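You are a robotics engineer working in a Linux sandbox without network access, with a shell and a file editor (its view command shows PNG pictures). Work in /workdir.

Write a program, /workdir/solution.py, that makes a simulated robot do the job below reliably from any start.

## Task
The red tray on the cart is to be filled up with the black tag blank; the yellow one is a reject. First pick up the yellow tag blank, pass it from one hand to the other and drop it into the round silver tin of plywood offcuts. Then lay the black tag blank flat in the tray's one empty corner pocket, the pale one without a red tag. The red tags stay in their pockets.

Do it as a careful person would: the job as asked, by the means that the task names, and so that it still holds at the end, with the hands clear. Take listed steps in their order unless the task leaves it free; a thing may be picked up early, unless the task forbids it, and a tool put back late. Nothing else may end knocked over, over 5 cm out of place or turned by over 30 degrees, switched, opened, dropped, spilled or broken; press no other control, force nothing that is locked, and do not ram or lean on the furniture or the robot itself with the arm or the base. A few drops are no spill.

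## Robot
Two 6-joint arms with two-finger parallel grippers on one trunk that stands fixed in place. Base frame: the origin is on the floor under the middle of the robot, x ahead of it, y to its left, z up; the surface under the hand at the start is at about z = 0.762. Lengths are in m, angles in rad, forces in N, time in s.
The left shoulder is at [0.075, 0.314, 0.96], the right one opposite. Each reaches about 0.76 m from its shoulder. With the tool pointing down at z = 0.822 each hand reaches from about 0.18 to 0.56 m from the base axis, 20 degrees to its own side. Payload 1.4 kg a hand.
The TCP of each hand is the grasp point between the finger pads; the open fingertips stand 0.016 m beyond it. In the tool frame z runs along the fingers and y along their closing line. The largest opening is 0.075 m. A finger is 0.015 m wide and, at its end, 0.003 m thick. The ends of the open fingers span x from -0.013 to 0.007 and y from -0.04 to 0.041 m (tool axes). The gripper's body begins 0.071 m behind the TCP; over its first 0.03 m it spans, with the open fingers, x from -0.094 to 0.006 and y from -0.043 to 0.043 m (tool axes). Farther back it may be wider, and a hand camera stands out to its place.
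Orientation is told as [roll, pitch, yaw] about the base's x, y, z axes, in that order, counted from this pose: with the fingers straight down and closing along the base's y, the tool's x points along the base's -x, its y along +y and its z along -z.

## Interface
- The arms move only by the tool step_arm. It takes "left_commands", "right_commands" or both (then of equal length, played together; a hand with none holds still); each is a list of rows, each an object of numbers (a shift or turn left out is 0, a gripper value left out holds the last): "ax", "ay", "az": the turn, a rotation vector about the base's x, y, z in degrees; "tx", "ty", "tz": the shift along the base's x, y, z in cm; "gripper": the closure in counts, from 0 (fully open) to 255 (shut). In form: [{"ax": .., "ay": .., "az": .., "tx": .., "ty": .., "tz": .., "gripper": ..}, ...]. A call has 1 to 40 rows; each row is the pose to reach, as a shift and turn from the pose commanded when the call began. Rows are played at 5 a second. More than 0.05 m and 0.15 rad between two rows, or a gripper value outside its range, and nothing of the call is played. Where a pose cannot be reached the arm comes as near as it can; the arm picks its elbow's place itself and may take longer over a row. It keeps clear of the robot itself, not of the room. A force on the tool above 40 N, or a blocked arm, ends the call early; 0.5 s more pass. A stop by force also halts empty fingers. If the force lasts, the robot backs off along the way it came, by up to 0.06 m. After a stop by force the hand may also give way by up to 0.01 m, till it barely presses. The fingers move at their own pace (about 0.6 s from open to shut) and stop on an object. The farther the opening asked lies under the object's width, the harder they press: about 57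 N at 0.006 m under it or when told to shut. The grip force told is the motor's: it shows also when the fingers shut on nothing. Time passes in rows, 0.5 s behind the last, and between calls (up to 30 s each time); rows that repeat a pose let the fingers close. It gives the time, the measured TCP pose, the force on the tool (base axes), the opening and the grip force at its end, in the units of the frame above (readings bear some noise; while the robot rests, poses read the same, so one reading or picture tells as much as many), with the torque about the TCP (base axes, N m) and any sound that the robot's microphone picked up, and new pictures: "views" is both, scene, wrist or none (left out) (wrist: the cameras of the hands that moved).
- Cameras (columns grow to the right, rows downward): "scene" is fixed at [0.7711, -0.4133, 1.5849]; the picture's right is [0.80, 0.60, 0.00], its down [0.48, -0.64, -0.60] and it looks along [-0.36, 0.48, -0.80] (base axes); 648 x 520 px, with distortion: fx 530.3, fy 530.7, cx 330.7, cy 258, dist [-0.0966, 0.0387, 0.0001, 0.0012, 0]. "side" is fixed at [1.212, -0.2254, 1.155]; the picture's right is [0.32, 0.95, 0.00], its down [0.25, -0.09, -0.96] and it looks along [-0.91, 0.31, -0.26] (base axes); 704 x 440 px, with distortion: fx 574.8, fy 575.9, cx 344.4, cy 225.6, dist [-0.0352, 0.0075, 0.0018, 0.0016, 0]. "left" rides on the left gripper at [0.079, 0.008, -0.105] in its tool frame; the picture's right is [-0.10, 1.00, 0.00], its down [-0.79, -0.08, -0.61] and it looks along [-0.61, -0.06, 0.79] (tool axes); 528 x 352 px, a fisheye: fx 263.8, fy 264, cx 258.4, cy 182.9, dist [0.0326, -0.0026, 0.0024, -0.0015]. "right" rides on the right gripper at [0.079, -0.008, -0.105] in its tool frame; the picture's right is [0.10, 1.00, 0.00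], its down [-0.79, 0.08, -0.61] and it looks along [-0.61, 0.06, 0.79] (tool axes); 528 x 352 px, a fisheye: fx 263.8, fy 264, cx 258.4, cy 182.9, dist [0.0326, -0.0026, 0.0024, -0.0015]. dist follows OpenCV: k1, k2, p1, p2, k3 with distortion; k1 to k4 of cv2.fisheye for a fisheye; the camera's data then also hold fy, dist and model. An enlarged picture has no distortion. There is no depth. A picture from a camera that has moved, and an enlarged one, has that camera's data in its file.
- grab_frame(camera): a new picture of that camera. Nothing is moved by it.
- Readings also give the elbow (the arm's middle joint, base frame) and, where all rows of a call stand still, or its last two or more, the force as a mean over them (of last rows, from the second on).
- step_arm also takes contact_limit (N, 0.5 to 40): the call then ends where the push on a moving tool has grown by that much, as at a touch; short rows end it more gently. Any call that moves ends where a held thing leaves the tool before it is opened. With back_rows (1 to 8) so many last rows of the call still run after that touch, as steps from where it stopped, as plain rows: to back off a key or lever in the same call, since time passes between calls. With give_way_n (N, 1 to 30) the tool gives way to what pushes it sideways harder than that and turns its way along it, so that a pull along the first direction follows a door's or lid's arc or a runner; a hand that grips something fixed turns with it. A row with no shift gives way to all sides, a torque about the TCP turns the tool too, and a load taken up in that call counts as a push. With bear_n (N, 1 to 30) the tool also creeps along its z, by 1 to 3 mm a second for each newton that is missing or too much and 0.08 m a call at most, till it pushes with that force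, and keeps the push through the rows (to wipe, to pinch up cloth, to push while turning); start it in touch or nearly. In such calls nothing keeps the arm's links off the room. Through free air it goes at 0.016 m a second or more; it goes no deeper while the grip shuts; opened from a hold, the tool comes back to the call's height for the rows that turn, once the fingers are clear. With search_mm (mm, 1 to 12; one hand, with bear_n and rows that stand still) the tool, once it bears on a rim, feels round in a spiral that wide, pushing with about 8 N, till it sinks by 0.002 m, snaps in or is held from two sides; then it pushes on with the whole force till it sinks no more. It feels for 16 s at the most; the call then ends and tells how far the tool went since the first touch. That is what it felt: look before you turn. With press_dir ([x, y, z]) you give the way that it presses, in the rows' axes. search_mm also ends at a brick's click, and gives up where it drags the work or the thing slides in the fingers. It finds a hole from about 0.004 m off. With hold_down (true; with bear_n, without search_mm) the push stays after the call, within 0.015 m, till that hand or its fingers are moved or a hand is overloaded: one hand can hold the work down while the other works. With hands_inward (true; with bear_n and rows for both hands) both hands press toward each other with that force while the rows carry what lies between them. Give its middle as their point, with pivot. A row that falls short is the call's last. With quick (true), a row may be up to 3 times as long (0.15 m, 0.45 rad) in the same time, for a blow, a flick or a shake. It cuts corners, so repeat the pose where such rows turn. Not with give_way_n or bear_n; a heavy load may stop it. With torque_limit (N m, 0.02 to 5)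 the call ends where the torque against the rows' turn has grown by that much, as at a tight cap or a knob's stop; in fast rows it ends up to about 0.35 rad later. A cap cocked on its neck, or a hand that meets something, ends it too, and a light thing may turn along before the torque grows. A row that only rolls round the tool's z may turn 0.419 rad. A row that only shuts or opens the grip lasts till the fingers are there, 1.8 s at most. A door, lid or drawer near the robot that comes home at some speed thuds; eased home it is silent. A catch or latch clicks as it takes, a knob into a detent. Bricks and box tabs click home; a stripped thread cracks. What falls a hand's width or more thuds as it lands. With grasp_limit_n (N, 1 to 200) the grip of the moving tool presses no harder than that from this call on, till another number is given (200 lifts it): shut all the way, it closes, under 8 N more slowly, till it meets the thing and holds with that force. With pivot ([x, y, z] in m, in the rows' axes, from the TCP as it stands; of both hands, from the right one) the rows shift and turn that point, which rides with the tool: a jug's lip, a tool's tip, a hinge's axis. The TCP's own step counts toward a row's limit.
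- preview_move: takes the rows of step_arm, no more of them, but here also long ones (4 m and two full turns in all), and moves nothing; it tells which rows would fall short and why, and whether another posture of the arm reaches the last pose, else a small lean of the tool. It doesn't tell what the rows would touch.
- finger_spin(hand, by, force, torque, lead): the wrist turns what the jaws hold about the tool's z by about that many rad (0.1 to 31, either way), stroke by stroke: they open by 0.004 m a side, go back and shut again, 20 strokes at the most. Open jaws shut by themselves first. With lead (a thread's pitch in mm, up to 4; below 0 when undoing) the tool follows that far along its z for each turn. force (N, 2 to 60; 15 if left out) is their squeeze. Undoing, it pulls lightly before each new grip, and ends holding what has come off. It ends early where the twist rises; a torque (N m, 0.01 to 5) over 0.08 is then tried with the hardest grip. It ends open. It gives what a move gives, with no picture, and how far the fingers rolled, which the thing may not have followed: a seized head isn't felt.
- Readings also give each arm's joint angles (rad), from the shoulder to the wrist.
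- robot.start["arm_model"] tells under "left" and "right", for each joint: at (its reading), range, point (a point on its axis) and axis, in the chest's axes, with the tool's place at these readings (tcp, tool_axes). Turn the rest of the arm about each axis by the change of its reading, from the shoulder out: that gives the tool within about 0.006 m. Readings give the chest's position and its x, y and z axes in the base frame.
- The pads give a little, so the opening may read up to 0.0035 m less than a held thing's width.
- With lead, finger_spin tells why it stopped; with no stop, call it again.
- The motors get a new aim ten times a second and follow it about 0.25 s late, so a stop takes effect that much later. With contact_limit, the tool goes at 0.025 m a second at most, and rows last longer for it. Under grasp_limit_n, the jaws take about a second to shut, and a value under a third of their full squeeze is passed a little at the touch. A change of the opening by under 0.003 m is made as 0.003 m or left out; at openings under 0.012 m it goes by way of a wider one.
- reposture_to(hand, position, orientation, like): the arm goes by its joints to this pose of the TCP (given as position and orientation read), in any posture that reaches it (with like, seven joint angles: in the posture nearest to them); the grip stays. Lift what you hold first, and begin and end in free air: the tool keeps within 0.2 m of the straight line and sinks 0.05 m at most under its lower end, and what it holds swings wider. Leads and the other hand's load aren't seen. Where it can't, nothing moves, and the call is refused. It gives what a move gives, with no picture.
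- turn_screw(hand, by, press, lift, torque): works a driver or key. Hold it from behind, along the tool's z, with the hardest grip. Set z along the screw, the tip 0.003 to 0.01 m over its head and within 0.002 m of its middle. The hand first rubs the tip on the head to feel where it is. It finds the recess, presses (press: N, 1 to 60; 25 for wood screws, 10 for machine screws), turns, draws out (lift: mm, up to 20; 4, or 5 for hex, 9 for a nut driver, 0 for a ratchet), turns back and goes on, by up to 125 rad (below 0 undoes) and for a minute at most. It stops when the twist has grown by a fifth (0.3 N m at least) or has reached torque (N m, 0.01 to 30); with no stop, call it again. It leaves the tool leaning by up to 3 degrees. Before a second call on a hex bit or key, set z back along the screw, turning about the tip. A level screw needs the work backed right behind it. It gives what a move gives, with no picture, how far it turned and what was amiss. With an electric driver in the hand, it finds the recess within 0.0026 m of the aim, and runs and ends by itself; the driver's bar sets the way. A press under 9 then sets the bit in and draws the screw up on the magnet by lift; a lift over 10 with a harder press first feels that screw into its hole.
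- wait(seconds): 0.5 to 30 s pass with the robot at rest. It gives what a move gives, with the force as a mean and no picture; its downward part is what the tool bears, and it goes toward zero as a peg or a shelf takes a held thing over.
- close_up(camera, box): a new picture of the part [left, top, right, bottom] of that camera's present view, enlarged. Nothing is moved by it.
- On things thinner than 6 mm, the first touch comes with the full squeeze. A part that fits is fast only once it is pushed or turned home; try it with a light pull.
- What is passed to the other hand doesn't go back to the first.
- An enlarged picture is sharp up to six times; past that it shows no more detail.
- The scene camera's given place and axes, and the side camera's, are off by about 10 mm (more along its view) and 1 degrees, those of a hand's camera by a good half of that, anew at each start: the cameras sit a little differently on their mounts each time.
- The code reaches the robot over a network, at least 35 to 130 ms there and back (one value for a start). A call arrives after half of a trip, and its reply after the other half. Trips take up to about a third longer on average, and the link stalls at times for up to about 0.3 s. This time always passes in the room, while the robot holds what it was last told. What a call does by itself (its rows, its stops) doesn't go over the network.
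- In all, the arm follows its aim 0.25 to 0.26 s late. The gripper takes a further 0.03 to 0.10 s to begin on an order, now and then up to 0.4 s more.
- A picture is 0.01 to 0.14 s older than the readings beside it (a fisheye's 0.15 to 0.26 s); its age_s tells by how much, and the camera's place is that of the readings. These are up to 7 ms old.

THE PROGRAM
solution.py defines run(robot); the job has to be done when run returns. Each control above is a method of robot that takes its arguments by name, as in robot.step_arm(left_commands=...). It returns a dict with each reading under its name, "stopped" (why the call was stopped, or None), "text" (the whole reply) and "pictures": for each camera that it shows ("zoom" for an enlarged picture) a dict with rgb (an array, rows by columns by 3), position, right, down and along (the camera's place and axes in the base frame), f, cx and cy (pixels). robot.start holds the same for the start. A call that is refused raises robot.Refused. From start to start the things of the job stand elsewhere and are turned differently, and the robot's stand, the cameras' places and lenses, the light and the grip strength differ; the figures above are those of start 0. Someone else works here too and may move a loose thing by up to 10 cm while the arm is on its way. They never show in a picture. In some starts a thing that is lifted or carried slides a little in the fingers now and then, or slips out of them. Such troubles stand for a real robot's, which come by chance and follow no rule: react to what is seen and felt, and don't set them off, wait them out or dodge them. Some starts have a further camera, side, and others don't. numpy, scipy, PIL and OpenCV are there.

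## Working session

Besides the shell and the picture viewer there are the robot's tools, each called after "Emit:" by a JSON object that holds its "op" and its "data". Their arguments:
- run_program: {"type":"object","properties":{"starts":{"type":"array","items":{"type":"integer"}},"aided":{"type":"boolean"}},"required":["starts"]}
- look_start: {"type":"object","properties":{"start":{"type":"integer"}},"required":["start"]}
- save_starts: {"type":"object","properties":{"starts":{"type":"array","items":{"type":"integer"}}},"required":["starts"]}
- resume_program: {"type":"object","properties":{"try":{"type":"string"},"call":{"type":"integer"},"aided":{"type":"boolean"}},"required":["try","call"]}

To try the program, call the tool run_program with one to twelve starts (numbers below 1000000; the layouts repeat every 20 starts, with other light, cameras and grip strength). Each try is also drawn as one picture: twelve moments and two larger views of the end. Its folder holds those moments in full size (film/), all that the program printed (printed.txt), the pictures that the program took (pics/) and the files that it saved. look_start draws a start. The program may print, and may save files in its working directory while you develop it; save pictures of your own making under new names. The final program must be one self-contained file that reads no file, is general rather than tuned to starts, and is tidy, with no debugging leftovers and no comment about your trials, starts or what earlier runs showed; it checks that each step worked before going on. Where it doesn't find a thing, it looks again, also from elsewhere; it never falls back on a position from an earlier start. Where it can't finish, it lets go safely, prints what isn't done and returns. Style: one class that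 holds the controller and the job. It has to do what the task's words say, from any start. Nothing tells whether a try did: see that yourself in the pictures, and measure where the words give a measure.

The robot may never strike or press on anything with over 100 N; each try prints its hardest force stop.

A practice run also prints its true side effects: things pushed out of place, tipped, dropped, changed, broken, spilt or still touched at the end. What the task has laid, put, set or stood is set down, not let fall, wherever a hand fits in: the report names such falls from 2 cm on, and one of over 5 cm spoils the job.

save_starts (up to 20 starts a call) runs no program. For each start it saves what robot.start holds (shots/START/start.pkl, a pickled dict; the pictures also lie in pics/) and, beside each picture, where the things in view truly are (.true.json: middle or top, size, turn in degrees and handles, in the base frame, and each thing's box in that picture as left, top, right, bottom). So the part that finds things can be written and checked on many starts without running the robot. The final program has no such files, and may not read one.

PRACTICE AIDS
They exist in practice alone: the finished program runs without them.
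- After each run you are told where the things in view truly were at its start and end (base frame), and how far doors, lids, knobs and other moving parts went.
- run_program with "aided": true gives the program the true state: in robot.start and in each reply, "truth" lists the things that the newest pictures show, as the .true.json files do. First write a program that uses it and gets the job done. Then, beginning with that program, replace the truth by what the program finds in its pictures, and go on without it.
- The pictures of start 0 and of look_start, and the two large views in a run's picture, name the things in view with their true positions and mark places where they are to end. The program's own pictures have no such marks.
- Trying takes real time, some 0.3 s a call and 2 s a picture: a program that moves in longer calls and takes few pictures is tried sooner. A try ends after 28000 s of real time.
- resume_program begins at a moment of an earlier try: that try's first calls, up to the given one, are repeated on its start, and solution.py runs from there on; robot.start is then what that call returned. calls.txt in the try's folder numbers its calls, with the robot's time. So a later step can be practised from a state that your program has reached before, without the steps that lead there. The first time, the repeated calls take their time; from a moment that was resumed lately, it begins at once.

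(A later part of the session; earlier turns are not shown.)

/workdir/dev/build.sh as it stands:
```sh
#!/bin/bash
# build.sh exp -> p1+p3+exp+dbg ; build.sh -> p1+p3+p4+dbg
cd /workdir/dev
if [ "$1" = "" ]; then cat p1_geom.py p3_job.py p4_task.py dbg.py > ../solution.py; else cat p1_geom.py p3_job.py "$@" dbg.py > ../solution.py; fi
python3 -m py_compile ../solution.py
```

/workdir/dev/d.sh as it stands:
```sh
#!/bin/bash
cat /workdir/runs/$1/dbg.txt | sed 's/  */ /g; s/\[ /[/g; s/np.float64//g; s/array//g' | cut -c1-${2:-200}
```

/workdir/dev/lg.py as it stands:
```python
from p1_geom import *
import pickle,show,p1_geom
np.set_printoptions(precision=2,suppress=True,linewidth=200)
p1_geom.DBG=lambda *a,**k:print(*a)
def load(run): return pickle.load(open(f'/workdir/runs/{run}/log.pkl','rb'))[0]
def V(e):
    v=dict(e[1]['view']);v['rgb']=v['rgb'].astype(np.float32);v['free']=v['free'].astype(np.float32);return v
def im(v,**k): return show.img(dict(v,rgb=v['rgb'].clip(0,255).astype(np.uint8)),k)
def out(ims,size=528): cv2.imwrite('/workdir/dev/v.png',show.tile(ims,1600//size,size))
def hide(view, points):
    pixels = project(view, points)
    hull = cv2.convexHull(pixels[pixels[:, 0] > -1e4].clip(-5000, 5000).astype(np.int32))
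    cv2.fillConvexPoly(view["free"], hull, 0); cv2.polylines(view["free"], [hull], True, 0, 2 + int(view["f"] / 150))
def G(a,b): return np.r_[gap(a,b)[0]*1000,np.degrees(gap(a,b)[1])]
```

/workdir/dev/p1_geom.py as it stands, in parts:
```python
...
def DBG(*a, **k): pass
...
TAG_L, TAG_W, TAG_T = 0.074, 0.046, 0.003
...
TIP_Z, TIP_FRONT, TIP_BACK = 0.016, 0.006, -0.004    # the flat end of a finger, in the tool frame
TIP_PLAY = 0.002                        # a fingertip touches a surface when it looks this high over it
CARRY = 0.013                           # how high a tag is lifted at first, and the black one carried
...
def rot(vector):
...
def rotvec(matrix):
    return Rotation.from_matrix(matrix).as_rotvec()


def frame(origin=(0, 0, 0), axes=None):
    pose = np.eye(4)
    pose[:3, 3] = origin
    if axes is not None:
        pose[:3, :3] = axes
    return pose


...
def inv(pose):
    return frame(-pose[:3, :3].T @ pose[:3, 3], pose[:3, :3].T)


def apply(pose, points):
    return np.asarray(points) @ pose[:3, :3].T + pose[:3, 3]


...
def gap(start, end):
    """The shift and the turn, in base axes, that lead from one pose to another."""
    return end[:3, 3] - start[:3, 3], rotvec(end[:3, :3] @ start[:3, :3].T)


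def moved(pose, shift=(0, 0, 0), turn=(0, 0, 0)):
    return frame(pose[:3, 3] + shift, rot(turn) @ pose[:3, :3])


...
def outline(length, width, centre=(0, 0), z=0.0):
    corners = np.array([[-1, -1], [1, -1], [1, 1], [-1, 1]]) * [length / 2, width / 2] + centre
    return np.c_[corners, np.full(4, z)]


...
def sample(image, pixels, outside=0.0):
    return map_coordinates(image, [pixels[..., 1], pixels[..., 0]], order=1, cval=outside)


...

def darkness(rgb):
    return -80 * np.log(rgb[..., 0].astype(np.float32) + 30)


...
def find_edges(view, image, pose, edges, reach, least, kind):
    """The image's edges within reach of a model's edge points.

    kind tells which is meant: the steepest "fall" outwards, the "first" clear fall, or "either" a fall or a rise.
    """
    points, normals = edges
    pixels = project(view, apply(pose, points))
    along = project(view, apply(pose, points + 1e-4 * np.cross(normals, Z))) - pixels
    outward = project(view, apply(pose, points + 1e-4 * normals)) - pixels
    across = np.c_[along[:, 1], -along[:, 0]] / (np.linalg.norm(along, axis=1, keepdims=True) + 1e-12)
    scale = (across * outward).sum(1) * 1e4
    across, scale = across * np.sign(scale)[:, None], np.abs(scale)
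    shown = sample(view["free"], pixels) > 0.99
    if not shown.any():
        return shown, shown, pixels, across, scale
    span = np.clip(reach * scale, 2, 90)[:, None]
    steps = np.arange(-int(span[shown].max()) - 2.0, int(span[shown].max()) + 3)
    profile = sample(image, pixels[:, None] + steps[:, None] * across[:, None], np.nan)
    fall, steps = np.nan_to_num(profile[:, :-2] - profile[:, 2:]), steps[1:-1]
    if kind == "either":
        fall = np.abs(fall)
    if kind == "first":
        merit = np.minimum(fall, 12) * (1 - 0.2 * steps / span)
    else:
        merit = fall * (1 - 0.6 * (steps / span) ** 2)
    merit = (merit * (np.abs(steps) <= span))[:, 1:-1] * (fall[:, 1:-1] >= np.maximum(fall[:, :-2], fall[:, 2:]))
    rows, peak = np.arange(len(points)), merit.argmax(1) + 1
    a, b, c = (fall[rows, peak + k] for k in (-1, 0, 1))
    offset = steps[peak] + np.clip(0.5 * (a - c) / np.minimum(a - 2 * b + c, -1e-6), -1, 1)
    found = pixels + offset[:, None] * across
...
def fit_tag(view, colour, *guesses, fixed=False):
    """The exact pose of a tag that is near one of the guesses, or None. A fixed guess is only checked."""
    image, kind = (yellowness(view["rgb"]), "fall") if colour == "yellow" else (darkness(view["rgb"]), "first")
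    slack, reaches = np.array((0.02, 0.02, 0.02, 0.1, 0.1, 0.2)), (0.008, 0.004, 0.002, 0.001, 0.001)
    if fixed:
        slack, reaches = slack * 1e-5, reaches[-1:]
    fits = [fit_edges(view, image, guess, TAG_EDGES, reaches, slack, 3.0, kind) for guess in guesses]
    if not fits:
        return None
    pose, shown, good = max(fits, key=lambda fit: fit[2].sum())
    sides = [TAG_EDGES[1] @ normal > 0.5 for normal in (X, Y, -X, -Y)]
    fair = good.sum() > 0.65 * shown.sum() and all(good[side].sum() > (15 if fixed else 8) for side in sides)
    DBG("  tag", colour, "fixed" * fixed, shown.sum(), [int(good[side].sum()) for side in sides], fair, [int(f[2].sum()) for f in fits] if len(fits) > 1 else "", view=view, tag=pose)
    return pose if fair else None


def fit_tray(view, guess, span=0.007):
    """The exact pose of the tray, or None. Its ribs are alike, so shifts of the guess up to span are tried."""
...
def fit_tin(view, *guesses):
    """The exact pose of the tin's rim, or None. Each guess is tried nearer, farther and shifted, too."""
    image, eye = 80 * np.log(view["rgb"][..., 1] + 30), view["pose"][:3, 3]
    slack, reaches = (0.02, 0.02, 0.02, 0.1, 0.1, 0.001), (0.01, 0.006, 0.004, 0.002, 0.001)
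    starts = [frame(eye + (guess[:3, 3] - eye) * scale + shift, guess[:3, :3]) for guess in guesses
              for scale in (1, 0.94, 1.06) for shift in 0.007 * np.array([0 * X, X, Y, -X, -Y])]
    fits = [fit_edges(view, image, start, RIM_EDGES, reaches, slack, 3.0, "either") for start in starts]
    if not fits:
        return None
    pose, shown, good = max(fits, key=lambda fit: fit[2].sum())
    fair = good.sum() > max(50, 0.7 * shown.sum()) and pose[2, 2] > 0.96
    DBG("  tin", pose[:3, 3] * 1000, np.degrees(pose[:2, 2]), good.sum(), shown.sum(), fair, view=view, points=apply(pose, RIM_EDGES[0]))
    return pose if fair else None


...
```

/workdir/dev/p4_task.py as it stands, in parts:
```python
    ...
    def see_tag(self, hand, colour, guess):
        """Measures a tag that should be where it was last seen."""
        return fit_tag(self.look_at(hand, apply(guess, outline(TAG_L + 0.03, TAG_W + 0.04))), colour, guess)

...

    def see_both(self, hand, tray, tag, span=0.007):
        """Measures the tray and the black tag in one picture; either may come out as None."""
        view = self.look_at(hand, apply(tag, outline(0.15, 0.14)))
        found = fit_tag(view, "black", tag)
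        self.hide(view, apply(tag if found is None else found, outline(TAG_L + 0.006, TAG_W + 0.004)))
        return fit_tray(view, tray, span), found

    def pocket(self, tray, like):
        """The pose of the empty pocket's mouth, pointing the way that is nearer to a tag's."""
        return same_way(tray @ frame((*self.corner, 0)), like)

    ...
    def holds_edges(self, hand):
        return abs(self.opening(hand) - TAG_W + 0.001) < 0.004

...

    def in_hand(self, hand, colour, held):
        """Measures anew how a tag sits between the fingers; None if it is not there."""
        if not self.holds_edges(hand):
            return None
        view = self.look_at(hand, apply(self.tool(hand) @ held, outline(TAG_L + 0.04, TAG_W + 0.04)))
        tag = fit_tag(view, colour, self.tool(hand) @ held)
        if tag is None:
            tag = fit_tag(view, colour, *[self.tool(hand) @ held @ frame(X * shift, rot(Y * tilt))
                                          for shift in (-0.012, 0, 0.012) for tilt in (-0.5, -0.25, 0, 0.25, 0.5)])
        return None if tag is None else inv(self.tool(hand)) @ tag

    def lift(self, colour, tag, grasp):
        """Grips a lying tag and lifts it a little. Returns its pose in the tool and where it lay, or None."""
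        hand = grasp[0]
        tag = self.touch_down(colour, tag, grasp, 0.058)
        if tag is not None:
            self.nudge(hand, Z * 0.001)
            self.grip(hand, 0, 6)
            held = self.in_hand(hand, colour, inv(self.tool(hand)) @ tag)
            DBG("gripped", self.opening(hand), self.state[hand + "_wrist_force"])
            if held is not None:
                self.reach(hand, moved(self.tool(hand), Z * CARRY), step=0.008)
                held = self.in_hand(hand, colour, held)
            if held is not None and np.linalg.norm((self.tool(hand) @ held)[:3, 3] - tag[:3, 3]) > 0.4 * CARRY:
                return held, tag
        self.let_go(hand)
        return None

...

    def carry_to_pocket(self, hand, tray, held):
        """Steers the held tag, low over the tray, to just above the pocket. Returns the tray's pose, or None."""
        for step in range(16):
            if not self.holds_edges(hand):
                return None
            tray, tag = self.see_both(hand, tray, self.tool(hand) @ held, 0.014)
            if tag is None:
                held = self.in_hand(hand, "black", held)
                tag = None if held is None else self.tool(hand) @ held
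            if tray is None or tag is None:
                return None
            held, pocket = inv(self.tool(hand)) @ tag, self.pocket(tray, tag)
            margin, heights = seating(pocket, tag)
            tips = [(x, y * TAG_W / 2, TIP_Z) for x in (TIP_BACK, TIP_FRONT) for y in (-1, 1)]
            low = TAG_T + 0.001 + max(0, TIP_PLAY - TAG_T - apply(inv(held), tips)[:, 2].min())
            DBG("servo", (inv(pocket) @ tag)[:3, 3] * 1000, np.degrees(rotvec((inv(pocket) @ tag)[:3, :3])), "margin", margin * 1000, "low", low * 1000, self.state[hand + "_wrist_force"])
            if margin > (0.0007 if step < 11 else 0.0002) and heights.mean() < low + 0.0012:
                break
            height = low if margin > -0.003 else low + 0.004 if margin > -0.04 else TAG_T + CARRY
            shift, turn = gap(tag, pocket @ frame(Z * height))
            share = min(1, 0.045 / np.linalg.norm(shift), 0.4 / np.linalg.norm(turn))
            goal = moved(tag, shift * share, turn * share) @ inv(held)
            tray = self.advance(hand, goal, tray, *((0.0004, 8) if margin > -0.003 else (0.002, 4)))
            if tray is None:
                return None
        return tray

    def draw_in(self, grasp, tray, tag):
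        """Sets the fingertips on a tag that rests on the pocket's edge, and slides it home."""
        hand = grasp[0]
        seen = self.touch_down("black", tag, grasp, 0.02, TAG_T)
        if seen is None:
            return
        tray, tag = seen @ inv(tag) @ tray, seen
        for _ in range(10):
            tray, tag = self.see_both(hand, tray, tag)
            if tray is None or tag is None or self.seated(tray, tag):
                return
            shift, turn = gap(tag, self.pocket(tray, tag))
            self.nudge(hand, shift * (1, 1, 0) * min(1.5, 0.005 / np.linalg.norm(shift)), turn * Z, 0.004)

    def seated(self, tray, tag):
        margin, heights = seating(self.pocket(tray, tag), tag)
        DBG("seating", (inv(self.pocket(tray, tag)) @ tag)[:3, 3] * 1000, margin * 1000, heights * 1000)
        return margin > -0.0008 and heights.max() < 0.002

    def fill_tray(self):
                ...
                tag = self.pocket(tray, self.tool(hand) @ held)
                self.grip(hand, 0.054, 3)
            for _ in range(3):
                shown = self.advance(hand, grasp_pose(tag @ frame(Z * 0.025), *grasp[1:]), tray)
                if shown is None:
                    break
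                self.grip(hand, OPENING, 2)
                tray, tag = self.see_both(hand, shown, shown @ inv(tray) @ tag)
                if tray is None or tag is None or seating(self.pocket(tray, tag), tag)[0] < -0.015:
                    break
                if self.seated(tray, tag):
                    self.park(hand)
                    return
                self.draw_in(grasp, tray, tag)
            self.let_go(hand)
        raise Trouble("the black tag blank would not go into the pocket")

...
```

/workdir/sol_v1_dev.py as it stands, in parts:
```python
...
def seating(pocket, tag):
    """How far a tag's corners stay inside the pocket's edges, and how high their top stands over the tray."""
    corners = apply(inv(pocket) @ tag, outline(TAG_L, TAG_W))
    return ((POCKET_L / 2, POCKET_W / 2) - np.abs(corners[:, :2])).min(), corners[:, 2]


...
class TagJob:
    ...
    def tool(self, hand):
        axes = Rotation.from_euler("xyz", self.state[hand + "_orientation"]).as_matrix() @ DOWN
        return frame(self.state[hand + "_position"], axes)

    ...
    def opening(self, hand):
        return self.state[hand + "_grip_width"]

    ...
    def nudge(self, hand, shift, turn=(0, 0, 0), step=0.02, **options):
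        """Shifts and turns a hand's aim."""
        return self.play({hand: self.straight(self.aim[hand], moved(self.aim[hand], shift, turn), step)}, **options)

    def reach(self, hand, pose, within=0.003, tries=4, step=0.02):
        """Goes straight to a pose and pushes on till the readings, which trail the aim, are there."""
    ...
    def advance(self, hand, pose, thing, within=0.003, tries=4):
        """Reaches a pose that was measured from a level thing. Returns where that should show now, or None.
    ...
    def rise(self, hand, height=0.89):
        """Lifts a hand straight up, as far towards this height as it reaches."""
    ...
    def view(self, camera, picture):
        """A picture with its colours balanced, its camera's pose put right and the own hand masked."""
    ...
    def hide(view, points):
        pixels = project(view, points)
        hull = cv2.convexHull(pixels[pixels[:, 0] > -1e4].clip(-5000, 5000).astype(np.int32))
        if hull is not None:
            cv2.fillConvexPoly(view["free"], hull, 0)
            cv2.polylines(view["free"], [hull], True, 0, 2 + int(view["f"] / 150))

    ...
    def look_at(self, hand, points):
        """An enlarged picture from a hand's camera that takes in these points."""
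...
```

View /workdir/dev/v.png

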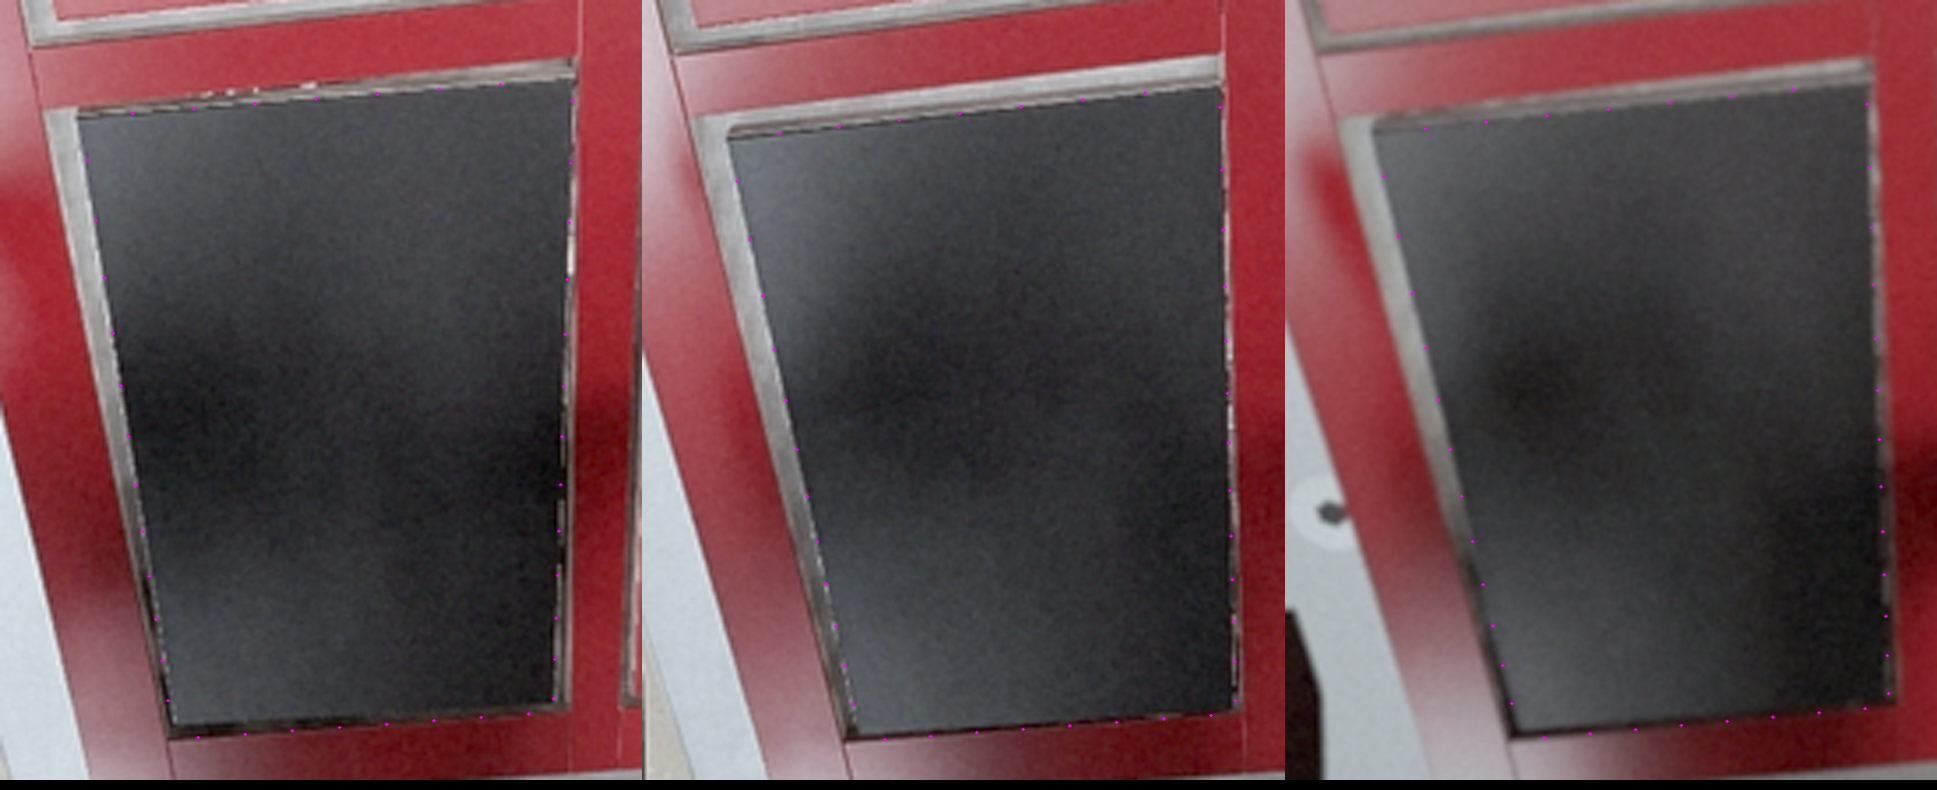

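```bash
cd /workdir/dev; python3 - <<'E'
s=open('p1_geom.py').read()
s=s.replace('''    kind tells which is meant: the steepest "fall" outwards, the "first" clear fall, or "either" a fall or a rise.
''','''    kind tells which is meant: the steepest "fall" outwards or, in an image of several layers, the
    steepest "change" or the "first" clear one.
''')
s=s.replace('''    profile = sample(image, pixels[:, None] + steps[:, None] * across[:, None], np.nan)
    fall, steps = np.nan_to_num(profile[:, :-2] - profile[:, 2:]), steps[1:-1]
    if kind == "either":
        fall = np.abs(fall)
''','''    lines = pixels[:, None] + steps[:, None] * across[:, None]
    profiles = np.array([sample(layer, lines, np.nan) for layer in cv2.split(image)])
    falls, steps = np.nan_to_num(profiles[..., :-2] - profiles[..., 2:]), steps[1:-1]
    fall = falls[0] if kind == "fall" else np.linalg.norm(falls, axis=0)
''')
s=s.replace('''def darkness(rgb):
    return -80 * np.log(rgb[..., 0].astype(np.float32) + 30)''','''def shades(rgb):
    """Red and green on a scale that makes edges in the shade as strong as those in the light."""
    return 70 * np.log(rgb[..., :2].astype(np.float32) + 30)''')
s=s.replace('(darkness(view["rgb"]), "first")','(shades(view["rgb"]), "first")')
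s=s.replace('80 * np.log(view["rgb"][..., 1] + 30), view','shades(view["rgb"]), view').replace('3.0, "either")','4.0, "change")')
open('p1_geom.py','w').write(s)
E
cat > t2.py <<'E'
from lg import *
p1_geom.DBG=lambda *a,**k:print(*a,end=' ')
for run in ('012_start1','012_start6'):
    L=load(run);held=None;ims=[];ref=0
    for i,e in enumerate(L):
        if e[0][0]=='gripped': held=None;ref=i+1
        if e[0][0]=='  tin': fit_tin(V(e),frame(np.mean(e[1]['points'],0)+.003));print()
        if e[0][0]=='  tag' and e[0][1]=='black' and i>=ref>50:
            v=V(e)
            if abs(e[2]['left_grip_width']-.045)<.003:
                if held is None: held=inv(v['tool'])@e[1]['tag']
                g=v['tool']@held
                if i>75 and i%3: continue
                fit_tag(v,'black',g,fixed=True)
            else: g=e[1]['tag']
            f=fit_tag(v,'black',g)
            if f is not None and abs(e[2]['left_grip_width']-.045)<.003: print(i,G(held,inv(v['tool'])@f))
            elif f is not None and L[i+1][0][0]=='  tray':
                t=L[i+1][1]['tray'];print(i,'h',apply(inv(t)@f,outline(TAG_L,TAG_W))[:,2]*1000,(inv(t)@f)[:3,3]*1000)
            else: print(i)
E
python3 t2.py | sed 's/  */ /g;s/tag black//g'
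```

```text
 tin [ 408.84 -259.37 806.04] [ 7.44 -0.53] 105 120 True 
 tin [ 414.14 -257.88 812.1 ] [5.69 0.28] 75 101 True 
 tin [ 418.15 -257.42 809.31] [ 6.3 -1.19] 79 93 True 
 tin [ 421.99 -257.99 809.15] [ 6.27 -1.31] 79 83 True 
 tin [ 421.89 -257.41 809.23] [ 6.32 -1.15] 82 85 True 
 tin [ 405.55 -258.49 806.14] [7.39 0.02] 102 120 True 
  fixed 182 [44, 52, 45, 40] True  182 [43, 52, 45, 40] True 60 [-0.07 0.01 0.07 0.18 -0.02 -0.01]
  fixed 176 [45, 49, 45, 36] True  175 [45, 49, 45, 35] True 61 [-0.34 -0.11 0.67 -0.03 -0.29 -0.01]
  fixed 175 [45, 50, 45, 35] True  182 [45, 50, 45, 42] True 64 [-0.29 -0.14 0.58 -0.16 -0.18 0.06]
  fixed 175 [45, 50, 45, 35] True  181 [45, 49, 45, 42] True 67 [-0.3 -0.11 0.59 -0.1 -0.12 0.13]
  fixed 176 [45, 50, 45, 36] True  176 [45, 50, 45, 36] True 70 [-0.25 -0.01 0.42 -0.05 -0.12 0.07]
  fixed 170 [45, 46, 45, 31] True  178 [45, 46, 45, 39] True 73 [-0.38 -0.11 0.68 -0.07 -0.29 0.08]
  fixed 182 [45, 49, 45, 40] True  182 [45, 52, 45, 40] True 84 [-0.01 0.06 -0.07 0.1 -0.06 0.1 ]
  fixed 176 [45, 44, 34, 34] True  183 [38, 31, 38, 17] True 87 [-0.01 0.91 0.17 -5.03 0.47 -2.92]
  fixed 179 [45, 49, 45, 36] True  179 [45, 49, 45, 39] True 90 [-0.12 -0.12 0.27 -0.53 -0.06 -0.05]
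  fixed 176 [45, 50, 41, 36] True  176 [45, 50, 45, 36] True 93 [-0.12 -0.12 0.3 -0.54 -0.94 -0.04]
  fixed 180 [45, 51, 0, 39] False  179 [45, 50, 45, 39] True 96 [ 0.03 -0.06 -0.04 -0.45 -0.91 0.03]
  236 [42, 71, 34, 66] True 113 h [-0.21 -0.63 -0.36 0.06] [-123.78 92.88 -0.29]
  236 [45, 72, 42, 73] True 116
  159 [43, 42, 22, 47] True 117
  156 [43, 40, 24, 45] True 119
  155 [44, 41, 21, 46] True 121
  155 [45, 41, 17, 46] True 123
  152 [41, 40, 16, 45] True 125 h [ 0.85 0.71 -0.54 -0.4 ] [-124.52 92.53 0.15]
  236 [40, 64, 40, 73] True 128 h [ 0.58 0.34 -0.45 -0.21] [-124.72 92.49 0.06]
 tin [ 482.91 -302.33 819.41] [4.63 1.15] 100 120 True 
 tin [ 485.83 -300.06 820.49] [3.18 2.37] 83 106 True 
 tin [ 487.88 -298.58 820.54] [3.97 0.47] 74 91 True 
 tin [ 488.99 -298.75 818.25] [2.5 0.58] 73 84 True 
 tin [ 489.16 -298.42 818.21] [2.4 0.57] 85 88 True 
 tin [ 481.79 -298.32 819.23] [5.12 0.9 ] 110 120 True 
  fixed 179 [45, 52, 44, 35] True  179 [45, 53, 44, 35] True 62 [-0.02 -0.02 -0. -0.01 -0.03 0.01]
  fixed 174 [44, 48, 45, 32] True  174 [43, 48, 45, 34] True 63 [-0.32 -0.22 0.64 -0.07 -0.09 0.02]
  fixed 174 [45, 49, 45, 34] True  174 [45, 50, 45, 34] True 66 [-0.29 -0.18 0.63 -0.37 0.05 -0.03]
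  fixed 174 [45, 49, 45, 33] True  175 [45, 50, 45, 34] True 69 [-0.33 -0.16 0.76 -0.14 0.05 -0.01]
  fixed 176 [45, 20, 45, 34] True  175 [45, 43, 45, 34] True 72 [ 0.24 -0.28 -0.8 -0.68 0.34 -0.08]
  fixed 175 [45, 51, 45, 34] True  175 [45, 51, 45, 34] True 75 [-0.15 -0.09 0.28 -0.41 -0.06 -0.02]
  fixed 174 [45, 50, 45, 34] True  176 [45, 52, 45, 34] True 78 [-0.37 -0.06 0.93 -0.21 0.01 0.12]
  fixed 174 [43, 50, 32, 34] True  174 [43, 50, 41, 34] True 81 [-0.42 -0.13 0.42 0.11 -0.68 0.1 ]
  fixed 176 [45, 35, 45, 34] True  178 [45, 46, 45, 33] True 84 [-0.09 -0.42 0.13 0.65 0.14 0.48]
  fixed 174 [43, 37, 45, 34] True  172 [44, 48, 45, 34] True 87 [-0.21 -0.34 0.36 0.46 -0.23 0.42]
  fixed 176 [45, 24, 45, 34] True  175 [45, 42, 45, 34] True 90 [ 0.78 -0.2 -1.62 -1.14 0.96 -0.36]
  fixed 176 [45, 51, 31, 34] True  176 [45, 51, 35, 34] True 93 [-0.21 -0.09 0.39 -0.76 -0.23 0.19]
  fixed 176 [45, 51, 39, 34] True  177 [45, 53, 36, 34] True 96 [-0.31 -0.04 0.53 -0.19 -0.41 0.08]
  fixed 176 [45, 51, 45, 32] True  176 [45, 50, 45, 34] True 99 [-0.46 -0.24 0.94 0.06 -0.55 0.27]
  236 [42, 72, 34, 62] True 102 h [ 0.92 -0.03 -1.3 -0.35] [-124.28 93. -0.19]
```

```bash
cd /workdir/dev; python3 - <<'E'
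s=open('p4_task.py').read()
a=s.index('    def see_both'); b=s.index('    def pocket(self')
s=s[:a]+'''    def see_tray(self, hand, guess, tag):
        """Measures the tray round the black tag."""
        view = self.look_at(hand, apply(tag, outline(0.15, 0.14)))
        self.hide(view, apply(tag, outline(TAG_L + 0.004, TAG_W + 0.003)))
        return fit_tray(view, guess, 0.014)

    def see_both(self, hand, tray, tag):
        """Measures the tray and the black tag that lies on it; None for both if either is missed."""
        tag = self.see_tag(hand, "black", tag)
        tray = None if tag is None else self.see_tray(hand, tray, tag)
        return (None, None) if tray is None else (tray, tag)

'''+s[b:]
a=s.index('    def in_hand'); b=s.index('    def lift(self')
s=s[:a]+'''    def in_hand(self, hand, colour, held, trusted=True):
        """Looks how a tag sits between the fingers, for it may have slid; None if it is not there."""
        if not self.holds_edges(hand):
            return None
        guess = self.tool(hand) @ held
        view = self.look_at(hand, apply(guess, outline(TAG_L + 0.03, TAG_W + 0.04)))
        if trusted and fit_tag(view, colour, guess, fixed=True) is not None:
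            return held
        tag = fit_tag(view, colour, *[guess @ frame(X * shift, rot(Y * tilt))
                                      for shift in (0, -0.01, 0.01) for tilt in (0, -0.25, 0.25, -0.5, 0.5)])
        return None if tag is None else inv(self.tool(hand)) @ tag

'''+s[b:]
s=s.replace('''            held = self.in_hand(hand, colour, inv(self.tool(hand)) @ tag)
            DBG("gripped", self.opening(hand), self.state[hand + "_wrist_force"])
            if held is not None:
                self.reach(hand, moved(self.tool(hand), Z * CARRY), step=0.008)
                held = self.in_hand(hand, colour, held)
''','''            held = self.in_hand(hand, colour, inv(self.tool(hand)) @ tag, False)
            DBG("gripped", self.opening(hand), self.state[hand + "_wrist_force"])
            if held is not None:
                self.reach(hand, moved(self.tool(hand), Z * CARRY), step=0.008)
                held = self.in_hand(hand, colour, held, False)
''')
a=s.index('    def carry_to_pocket'); b=s.index('    def draw_in')
s=s[:a]+'''    def carry_to_pocket(self, hand, tray, held):
        """Steers the held tag, low over the tray, to just above the pocket. Returns the tray's pose, or None."""
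        tips = [(x, y * TAG_W / 2, TIP_Z) for x in (TIP_BACK, TIP_FRONT) for y in (-1, 1)]
        for step in range(16):
            held = self.in_hand(hand, "black", held)
            if held is None:
                return None
            tag = self.tool(hand) @ held
            tray = self.see_tray(hand, tray, tag)
            if tray is None:
                return None
            pocket = self.pocket(tray, tag)
            low = max(TAG_T, TIP_PLAY - apply(inv(held), tips)[:, 2].min()) + 0.001
            wanted = 0.0008 - 0.0001 * max(0, step - 8)

            def ready():
                margin, heights = seating(pocket, self.tool(hand) @ held)
                DBG("   fine", (inv(pocket) @ self.tool(hand) @ held)[:3, 3] * 1000, np.degrees(rotvec((inv(pocket) @ self.tool(hand) @ held)[:3, :3])), margin * 1000, low * 1000, self.state[hand + "_wrist_force"])
                return margin > wanted and heights.mean() < low + 0.0015

            if ready():
                break
            margin = seating(pocket, tag)[0]
            if margin < -0.004:
                shift, turn = gap(tag, pocket @ frame(Z * (low + (0.004 if margin > -0.04 else CARRY))))
                share = min(1, 0.045 / np.linalg.norm(shift), 0.4 / np.linalg.norm(turn))
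                tray = self.advance(hand, moved(tag, shift * share, turn * share) @ inv(held), tray, 0.002)
                if tray is None:
                    return None
                continue
            for _ in range(6):
                shift, turn = gap(self.tool(hand), pocket @ frame(Z * low) @ inv(held))
                if not self.nudge(hand, 0.7 * shift, 0.7 * turn) or ready():
                    break
        return tray

'''+s[b:]
s=s.replace('''            if tray is None or tag is None or self.seated(tray, tag):''','''            if tray is None or self.seated(tray, tag):''')
s=s.replace('''if tray is None or tag is None or seating(self.pocket(tray, tag), tag)[0] < -0.015:''','''if tray is None or seating(self.pocket(tray, tag), tag)[0] < -0.015:''')
open('p4_task.py','w').write(s)
E
./build.sh
cat > sm.sh <<'E'
#!/bin/bash
# summary of runs: sm.sh 013
for d in /workdir/runs/$1_start*; do echo "== $(basename $d) fine:$(grep -c ' fine ' $d/dbg.txt) $(tail -1 $d/dbg.txt | cut -c1-130)"; grep -E "False|STOPPED|None|seating|Error|File|sighting (yellow|black)|grasp" $d/dbg.txt | grep -v released | sed 's/  */ /g; s/\[ /[/g; s/np.float64//g' | awk '{k=$0; sub(/^[^ ]* /,"",k); if(k!=p) print; p=k}' | cut -c1-${2:-140}; done
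E
chmod +x sm.sh
```

```text
(no output)
```

Emit:
{"op": "run_program", "data": {"starts": [0,19,7]}}

```text
start 0: the program ran to its end; ended at 174 s after 153 calls; force stops 0; side effects: none; picture: runs/013_start0/film.png
truly, at the start (base frame, m): yellow tag blank middle [0.538, 0.376, 0.764], turned 152.0 degrees; offcut tin middle [0.573, -0.13, 0.797], turned -122.0 degrees; black tag blank middle [0.45, 0.14, 0.771], turned -90.0 degrees; red tray corner pocket top [0.426, 0.016, 0.766], turned -90.0 degrees; plywood offcut middle [0.555, -0.159, 0.769], turned -32.0 degrees; plywood offcut middle [0.54, -0.122, 0.769], turned -104.0 degrees; plywood offcut middle [0.595, -0.156, 0.769], turned 40.0 degrees; plywood offcut middle [0.571, -0.096, 0.769], turned -176.0 degrees; plywood offcut middle [0.604, -0.117, 0.769], turned 112.0 degrees; red tag blank middle [0.482, 0.016, 0.768], turned -90.0 degrees; stop box plug middle [0.284, -0.135, 0.592], turned -90.0 degrees; red tag blank middle [0.559, 0.016, 0.768], turned -90.0 degrees; red tag blank middle [0.427, 0.264, 0.768], turned -90.0 degrees; red tag blank middle [0.613, 0.016, 0.768], turned -90.0 degrees; white plastic block middle [0.76, -0.145, 0.769], turned -82.0 degrees; red tag blank middle [0.427, 0.099, 0.768], turned -90.0 degrees
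truly, at the end (base frame, m): yellow tag blank middle [0.571, -0.138, 0.774], turned -151.0 degrees; offcut tin middle [0.573, -0.13, 0.797], turned -122.0 degrees; black tag blank middle [0.426, 0.016, 0.768], turned -90.0 degrees; red tray corner pocket top [0.426, 0.016, 0.766], turned -90.0 degrees; red tag blank middle [0.426, 0.264, 0.768], turned -90.0 degrees; red tag blank middle [0.481, 0.264, 0.768], turned -90.0 degrees; red tag blank middle [0.426, 0.181, 0.768], turned -90.0 degrees; red tag blank middle [0.481, 0.181, 0.768], turned -90.0 degrees; red tag blank middle [0.558, 0.264, 0.768], turned -90.0 degrees; red tag blank middle [0.427, 0.099, 0.768], turned -90.0 degrees; red tray middle [0.52, 0.14, 0.765], turned -90.0 degrees; red tag blank middle [0.558, 0.181, 0.768], turned -90.0 degrees; red tag blank middle [0.48, 0.099, 0.768], turned -90.0 degrees; red tag blank middle [0.613, 0.264, 0.768], turned -90.0 degrees; plywood offcut middle [0.54, -0.122, 0.769], turned -104.0 degrees; red tag blank middle [0.613, 0.181, 0.768], turned -90.0 degrees
[168|89] seating [-0.49  0.02 -0.26] 0.849 [-0.48 -0.8  -0.05  0.27]
Done: the yellow tag blank is in the tin, and the black one lies in the tray's corner pocket.

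start 19: the program ran to its end; ended at 183 s after 162 calls; force stops 0; side effects: none; picture: runs/013_start19/film.png
truly, at the start (base frame, m): yellow tag blank middle [0.55, 0.246, 0.764], turned 139.0 degrees; offcut tin middle [0.484, -0.294, 0.797], turned 86.0 degrees; black tag blank middle [0.55, -0.015, 0.771], turned -90.0 degrees; red tray corner pocket top [0.526, -0.139, 0.766], turned -90.0 degrees; plywood offcut middle [0.462, -0.32, 0.769], turned -40.0 degrees; plywood offcut middle [0.517, -0.286, 0.769], turned 104.0 degrees; red tag blank middle [0.526, -0.056, 0.768], turned -90.0 degrees; plywood offcut middle [0.502, -0.323, 0.769], turned 32.0 degrees; red tag blank middle [0.581, -0.139, 0.768], turned -90.0 degrees; red tag blank middle [0.527, 0.026, 0.768], turned -90.0 degrees; red tag blank middle [0.581, -0.056, 0.768], turned -90.0 degrees; red tag blank middle [0.582, 0.026, 0.768], turned -90.0 degrees; red tag blank middle [0.527, 0.109, 0.768], turned -90.0 degrees; red tray middle [0.62, -0.015, 0.765], turned -90.0 degrees
truly, at the end (base frame, m): yellow tag blank middle [0.471, -0.305, 0.774], turned 177.0 degrees; offcut tin middle [0.482, -0.31, 0.797], turned 86.0 degrees; black tag blank middle [0.527, -0.14, 0.768], turned -90.0 degrees; red tray corner pocket top [0.526, -0.139, 0.766], turned -90.0 degrees; plywood offcut middle [0.46, -0.335, 0.769], turned -40.0 degrees; plywood offcut middle [0.484, -0.275, 0.769], turned 174.0 degrees; plywood offcut middle [0.501, -0.339, 0.769], turned 31.0 degrees; plywood offcut middle [0.52, -0.301, 0.769], turned 93.0 degrees; red tag blank middle [0.527, 0.109, 0.768], turned -90.0 degrees; red tag blank middle [0.581, -0.139, 0.768], turned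 -90.0 degrees; red tag blank middle [0.582, 0.109, 0.768], turned -90.0 degrees; red tag blank middle [0.527, -0.056, 0.768], turned -90.0 degrees; red tag blank middle [0.526, 0.026, 0.768], turned -90.0 degrees
[176|105] seating [-0.48 -0.27 -0.33] 0.967 [ 0.18 -1.16 -0.83  0.51]
Done: the yellow tag blank is in the tin, and the black one lies in the tray's corner pocket.

start 7: the program ran to its end; ended at 149 s after 146 calls; force stops 0; side effects: none; picture: runs/013_start7/film.png
truly, at the start (base frame, m): yellow tag blank middle [0.485, 0.493, 0.764], turned 158.0 degrees; offcut tin middle [0.466, -0.268, 0.797], turned -6.0 degrees; black tag blank middle [0.45, 0.139, 0.771], turned -90.0 degrees; red tray corner pocket top [0.426, 0.015, 0.766], turned -90.0 degrees; plywood offcut middle [0.437, -0.285, 0.769], turned -60.0 degrees; plywood offcut middle [0.441, -0.245, 0.769], turned -132.0 degrees; plywood offcut middle [0.473, -0.301, 0.769], turned 12.0 degrees; plywood offcut middle [0.48, -0.237, 0.769], turned 156.0 degrees; plywood offcut middle [0.5, -0.271, 0.769], turned 84.0 degrees; red tag blank middle [0.426, 0.18, 0.768], turned -90.0 degrees; red tag blank middle [0.427, 0.263, 0.768], turned -90.0 degrees; red tag blank middle [0.427, 0.098, 0.768], turned -90.0 degrees; red tag blank middle [0.482, 0.18, 0.768], turned -90.0 degrees; red tag blank middle [0.481, 0.263, 0.768], turned -90.0 degrees; red tag blank middle [0.481, 0.098, 0.768], turned -90.0 degrees; red tag blank middle [0.482, 0.015, 0.768], turned -90.0 degrees
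truly, at the end (base frame, m): yellow tag blank middle [0.454, -0.267, 0.774], turned -178.0 degrees; offcut tin middle [0.466, -0.268, 0.797], turned -6.0 degrees; black tag blank middle [0.427, 0.015, 0.768], turned -90.0 degrees; red tray corner pocket top [0.426, 0.015, 0.766], turned -90.0 degrees; red tag blank middle [0.426, 0.263, 0.768], turned -90.0 degrees; plywood offcut middle [0.437, -0.285, 0.769], turned -60.0 degrees; plywood offcut middle [0.473, -0.301, 0.769], turned 12.0 degrees; red tag blank middle [0.481, 0.263, 0.768], turned -90.0 degrees; red tag blank middle [0.426, 0.18, 0.768], turned -90.0 degrees; plywood offcut middle [0.482, -0.236, 0.769], turned 156.0 degrees; plywood offcut middle [0.502, -0.271, 0.769], turned 91.0 degrees; red tag blank middle [0.481, 0.18, 0.768], turned -90.0 degrees; red tag blank middle [0.558, 0.263, 0.768], turned -90.0 degrees; red tag blank middle [0.428, 0.098, 0.768], turned -90.0 degrees; red tray middle [0.52, 0.139, 0.765], turned -90.0 degrees; red tag blank middle [0.48, 0.098, 0.768], turned -90.0 degrees
[142|94] seating [-0.2  -0.54 -0.19] 0.887 [-0.77 -2.07  0.4   1.69]
Done: the yellow tag blank is in the tin, and the black one lies in the tray's corner pocket.
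```

```bash
cd /workdir/dev; cp ../solution.py ../sol_v1_dev.py; ./sm.sh 013; ./d.sh 013_start19 | grep -E "tin|release|fine|pinch|before"; ./d.sh 013_start7 | grep -E "fine|pinch|before"
```

```text
== 013_start0 fine:9 Done: the yellow tag blank is in the tin, and the black one lies in the tray's corner pocket.
[26|5] sighting yellow [538. 386. 765.]
[26|6] grasp ('left', 1, (0.08726646259971647))
[30|9] grasp ('left', 1, (0.0))
[35|10] tag yellow 236 [0, 0, 0, 0] False 
[43|11] sighting yellow [596. 418. 765.]
[43|12] grasp ('left', 1, (0.3490658503988659))
[74|26] tag yellow fixed 180 [0, 38, 27, 0] False 
[128|46] sighting black [451. 142. 772.]
[128|47] grasp ('left', 1, (0.0))
[156|71] tag black fixed 176 [45, 29, 0, 32] False 
[158|75] tag black fixed 173 [21, 47, 0, 32] False 
[162|83] tag black fixed 176 [0, 2, 4, 12] False 
[168|89] seating [-0.49 0.02 -0.26] 0.849 [-0.48 -0.8 -0.05 0.27]
== 013_start19 fine:16 Done: the yellow tag blank is in the tin, and the black one lies in the tray's corner pocket.
[22|4] sighting yellow [546. 236. 765.]
[22|5] grasp ('left', 1, (0.08726646259971647))
[50|17] tag yellow fixed 187 [45, 0, 0, 0] False 
[99|37] sighting black [551. -27. 772.]
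[99|38] grasp ('right', 1, (-0.2617993877991494))
[125|49] sighting black [551. -27. 772.]
[125|50] grasp ('right', 1, (-0.2617993877991494))
[159|76] tag black fixed 192 [7, 45, 44, 46] False 
[162|80] tag black fixed 196 [0, 47, 45, 52] False 
[170|99] tag black fixed 188 [7, 44, 41, 48] False 
[176|105] seating [-0.48 -0.27 -0.33] 0.967 [0.18 -1.16 -0.83 0.51]
== 013_start7 fine:10 Done: the yellow tag blank is in the tin, and the black one lies in the tray's corner pocket.
[23|5] sighting yellow [474. 490. 765.]
[23|6] grasp ('left', 1, (0.0))
[55|30] tag yellow fixed 187 [45, 0, 38, 0] False 
[103|50] sighting black [444. 130. 772.]
[103|51] grasp ('left', 1, (0.0))
[136|88] tag black fixed 189 [45, 16, 45, 0] False 
[142|94] seating [-0.2 -0.54 -0.19] 0.887 [-0.77 -2.07 0.4 1.69]
[2|0] tray sighting [619. -29. 769.] 90.0 [0. 1. 0. 0.]
[2|1] tin sighting [484. -312. 832.]
[22|4] sighting yellow [546. 236. 765.]
[43|16] meeting [0.4 -0.05 0.88] -126.477 1
[59|20] pinch view 1.0 [405.71 -41.86 867.97] [-46.76 -24.77 -120.5 ]
[61|22] pinch view 1.0 [404.96 -40.16 868.32] [-46.73 -24.88 -120.28]
[64|24] pinch view 0.5 [406.26 -38.84 869.79] [-46.65 -24.26 -121.24]
[68|26] before [394.5 -59.6 892.1]
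[70|27] pinched 0.002 [394.9 -59.8 891.5]
[82|28] tin [485.16 -300.42 827.27] [0.93 5.3 ] 95 120 True
[84|29] tin [488.91 -294.25 826.92] [1.56 3.24] 79 99 True
[86|30] tin [487.69 -294.03 829.08] [2.69 3.7 ] 76 91 True
[87|31] tin [488.17 -292.11 828.91] [2.69 1.27] 59 81 True
[87|32] release [-0.89 -0.64 0.98] [0.5, 0.6, 1.7]
[89|33] tin [487.97 -290.73 827.03] [0.69 3.51] 82 84 True
[89|34] released [-1.4, 0.6, 1.4] False
[94|35] tin [485.83 -298.65 827.75] [1.54 4.36] 86 112 True
[99|37] sighting black [551. -27. 772.]
[125|49] sighting black [551. -27. 772.]
[154|72] fine [123.14 -26.3 17.79] [-0.27 0.9 0.43] -121.807 4.0 [8.5, 2.6, -1.2]
[157|75] fine [79.04 -17.09 17.97] [-0.47 0.49 0.23] -77.629 4.0 [7.5, 2.9, -1.5]
[159|79] fine [34.37 -9.89 18.7 ] [-0.22 -1.17 -0.13] -32.909 4.0 [10.5, 2.6, -2.0]
[162|83] fine [1.22 -0.98 10.23] [-0.15 -0.47 -0.12] 0.231 4.0 [3.7, 0.8, -1.8]
[163|84] fine [-0.17 -0.89 9.02] [-0.33 -0.07 0.35] 0.392 4.0 [-1.5, 0.4, 0.5]
[164|85] fine [-0.78 -2.47 8.9 ] [-0.66 0.1 0.02] -0.977 4.0 [2.5, 1.2, 0.1]
[165|86] fine [-1.03 -1.56 7.5 ] [-0.38 0.1 0.1 ] -0.127 4.0 [-4.2, -0.8, 1.2]
[166|87] fine [-0.83 -1.96 7. ] [-0.38 0.1 0.05] -0.493 4.0 [-5.6, -0.6, 1.2]
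[166|88] fine [0.21 -1.74 5.42] [-0.55 0.1 0.05] -0.276 4.0 [0.0, 0.8, 2.0]
[167|89] fine [-0.13 -0.73 3.72] [-0.27 0.1 -0.04] 0.746 4.0 [2.6, 0.6, 0.7]
[167|92] fine [-0.97 -1.41 4.37] [-0.37 0.12 -0.11] 0.016 4.0 [2.6, 0.6, 0.7]
[168|93] fine [-0.95 -0.88 3.97] [-0.26 0.12 -0.07] 0.524 4.0 [-0.6, 0.7, 2.0]
[169|94] fine [-0.6 0.28 3.58] [0.29 0.12 -0.02] 0.887 4.0 [-5.7, -0.6, 1.0]
[169|97] fine [-1.15 0.08 3.85] [0.26 0.16 -0.1 ] 0.307 4.0 [-5.7, -0.6, 1.0]
[170|98] fine [0.23 -0.16 4.17] [-0.01 -0.13 -0.07] 1.247 4.0 [4.3, 1.5, 0.8]
[170|102] fine [-0.55 -0.21 3.09] [-0.09 0.4 -0.07] 0.926 4.0 [4.3, 1.5, 0.8]
[176|105] seating [-0.48 -0.27 -0.33] 0.967 [0.18 -1.16 -0.83 0.51]
Done: the yellow tag blank is in the tin, and the black one lies in the tray's corner pocket.
[64|33] pinch view 1.0 [406.48 -40.43 877.32] [-47.62 -17.38 -120.83]
[66|35] pinch view 1.0 [406.68 -39.59 877.01] [-47.93 -17.14 -121.01]
[68|37] pinch view 0.5 [407.54 -39.1 877.54] [-47.69 -17.09 -120.85]
[72|39] before [396.4 -62. 898.6]
[75|40] pinched 0.002 [396.5 -62.1 898.2]
[125|71] fine [123.72 -25.15 13.78] [0.74 0.29 -0.25] -122.325 4.0 [1.4, -0.6, -1.2]
[128|74] fine [81.16 -18.57 15.5 ] [-0.16 -0.3 -0.06] -79.679 4.0 [-5.1, 3.7, 0.5]
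[130|77] fine [39.72 -11.34 16.66] [-0.2 -0.59 -0.09] -38.251 4.0 [-7.3, 7.0, 0.3]
[132|80] fine [1.05 -2.64 8.5 ] [-0.62 -0.11 -0.12] -1.219 4.0 [-8.6, 8.9, 0.4]
[133|81] fine [-0.48 -2.53 7.4 ] [-0.73 -0.1 -0.24] -1.179 4.0 [0.3, 0.5, 1.8]
[134|82] fine [-0.08 0.03 4.88] [-0.07 -0.11 0.17] 1.35 4.0 [3.5, -2.3, 0.4]
[134|85] fine [0.69 0.58 4.56] [0.32 -0.39 0.13] 0.757 4.0 [3.5, -2.3, 0.4]
[135|86] fine [0.56 0.95 3.66] [0.44 -0.39 0.14] 0.467 4.0 [1.9, -0.6, 0.0]
[136|87] fine [0.2 -0.03 3.2 ] [0.09 -0.11 0.14] 1.248 4.0 [3.6, -3.0, 3.0]
[136|91] fine [-0.21 -0.37 2.94] [-0.54 0. 0.36] 0.897 4.0 [3.6, -3.0, 3.0]
```

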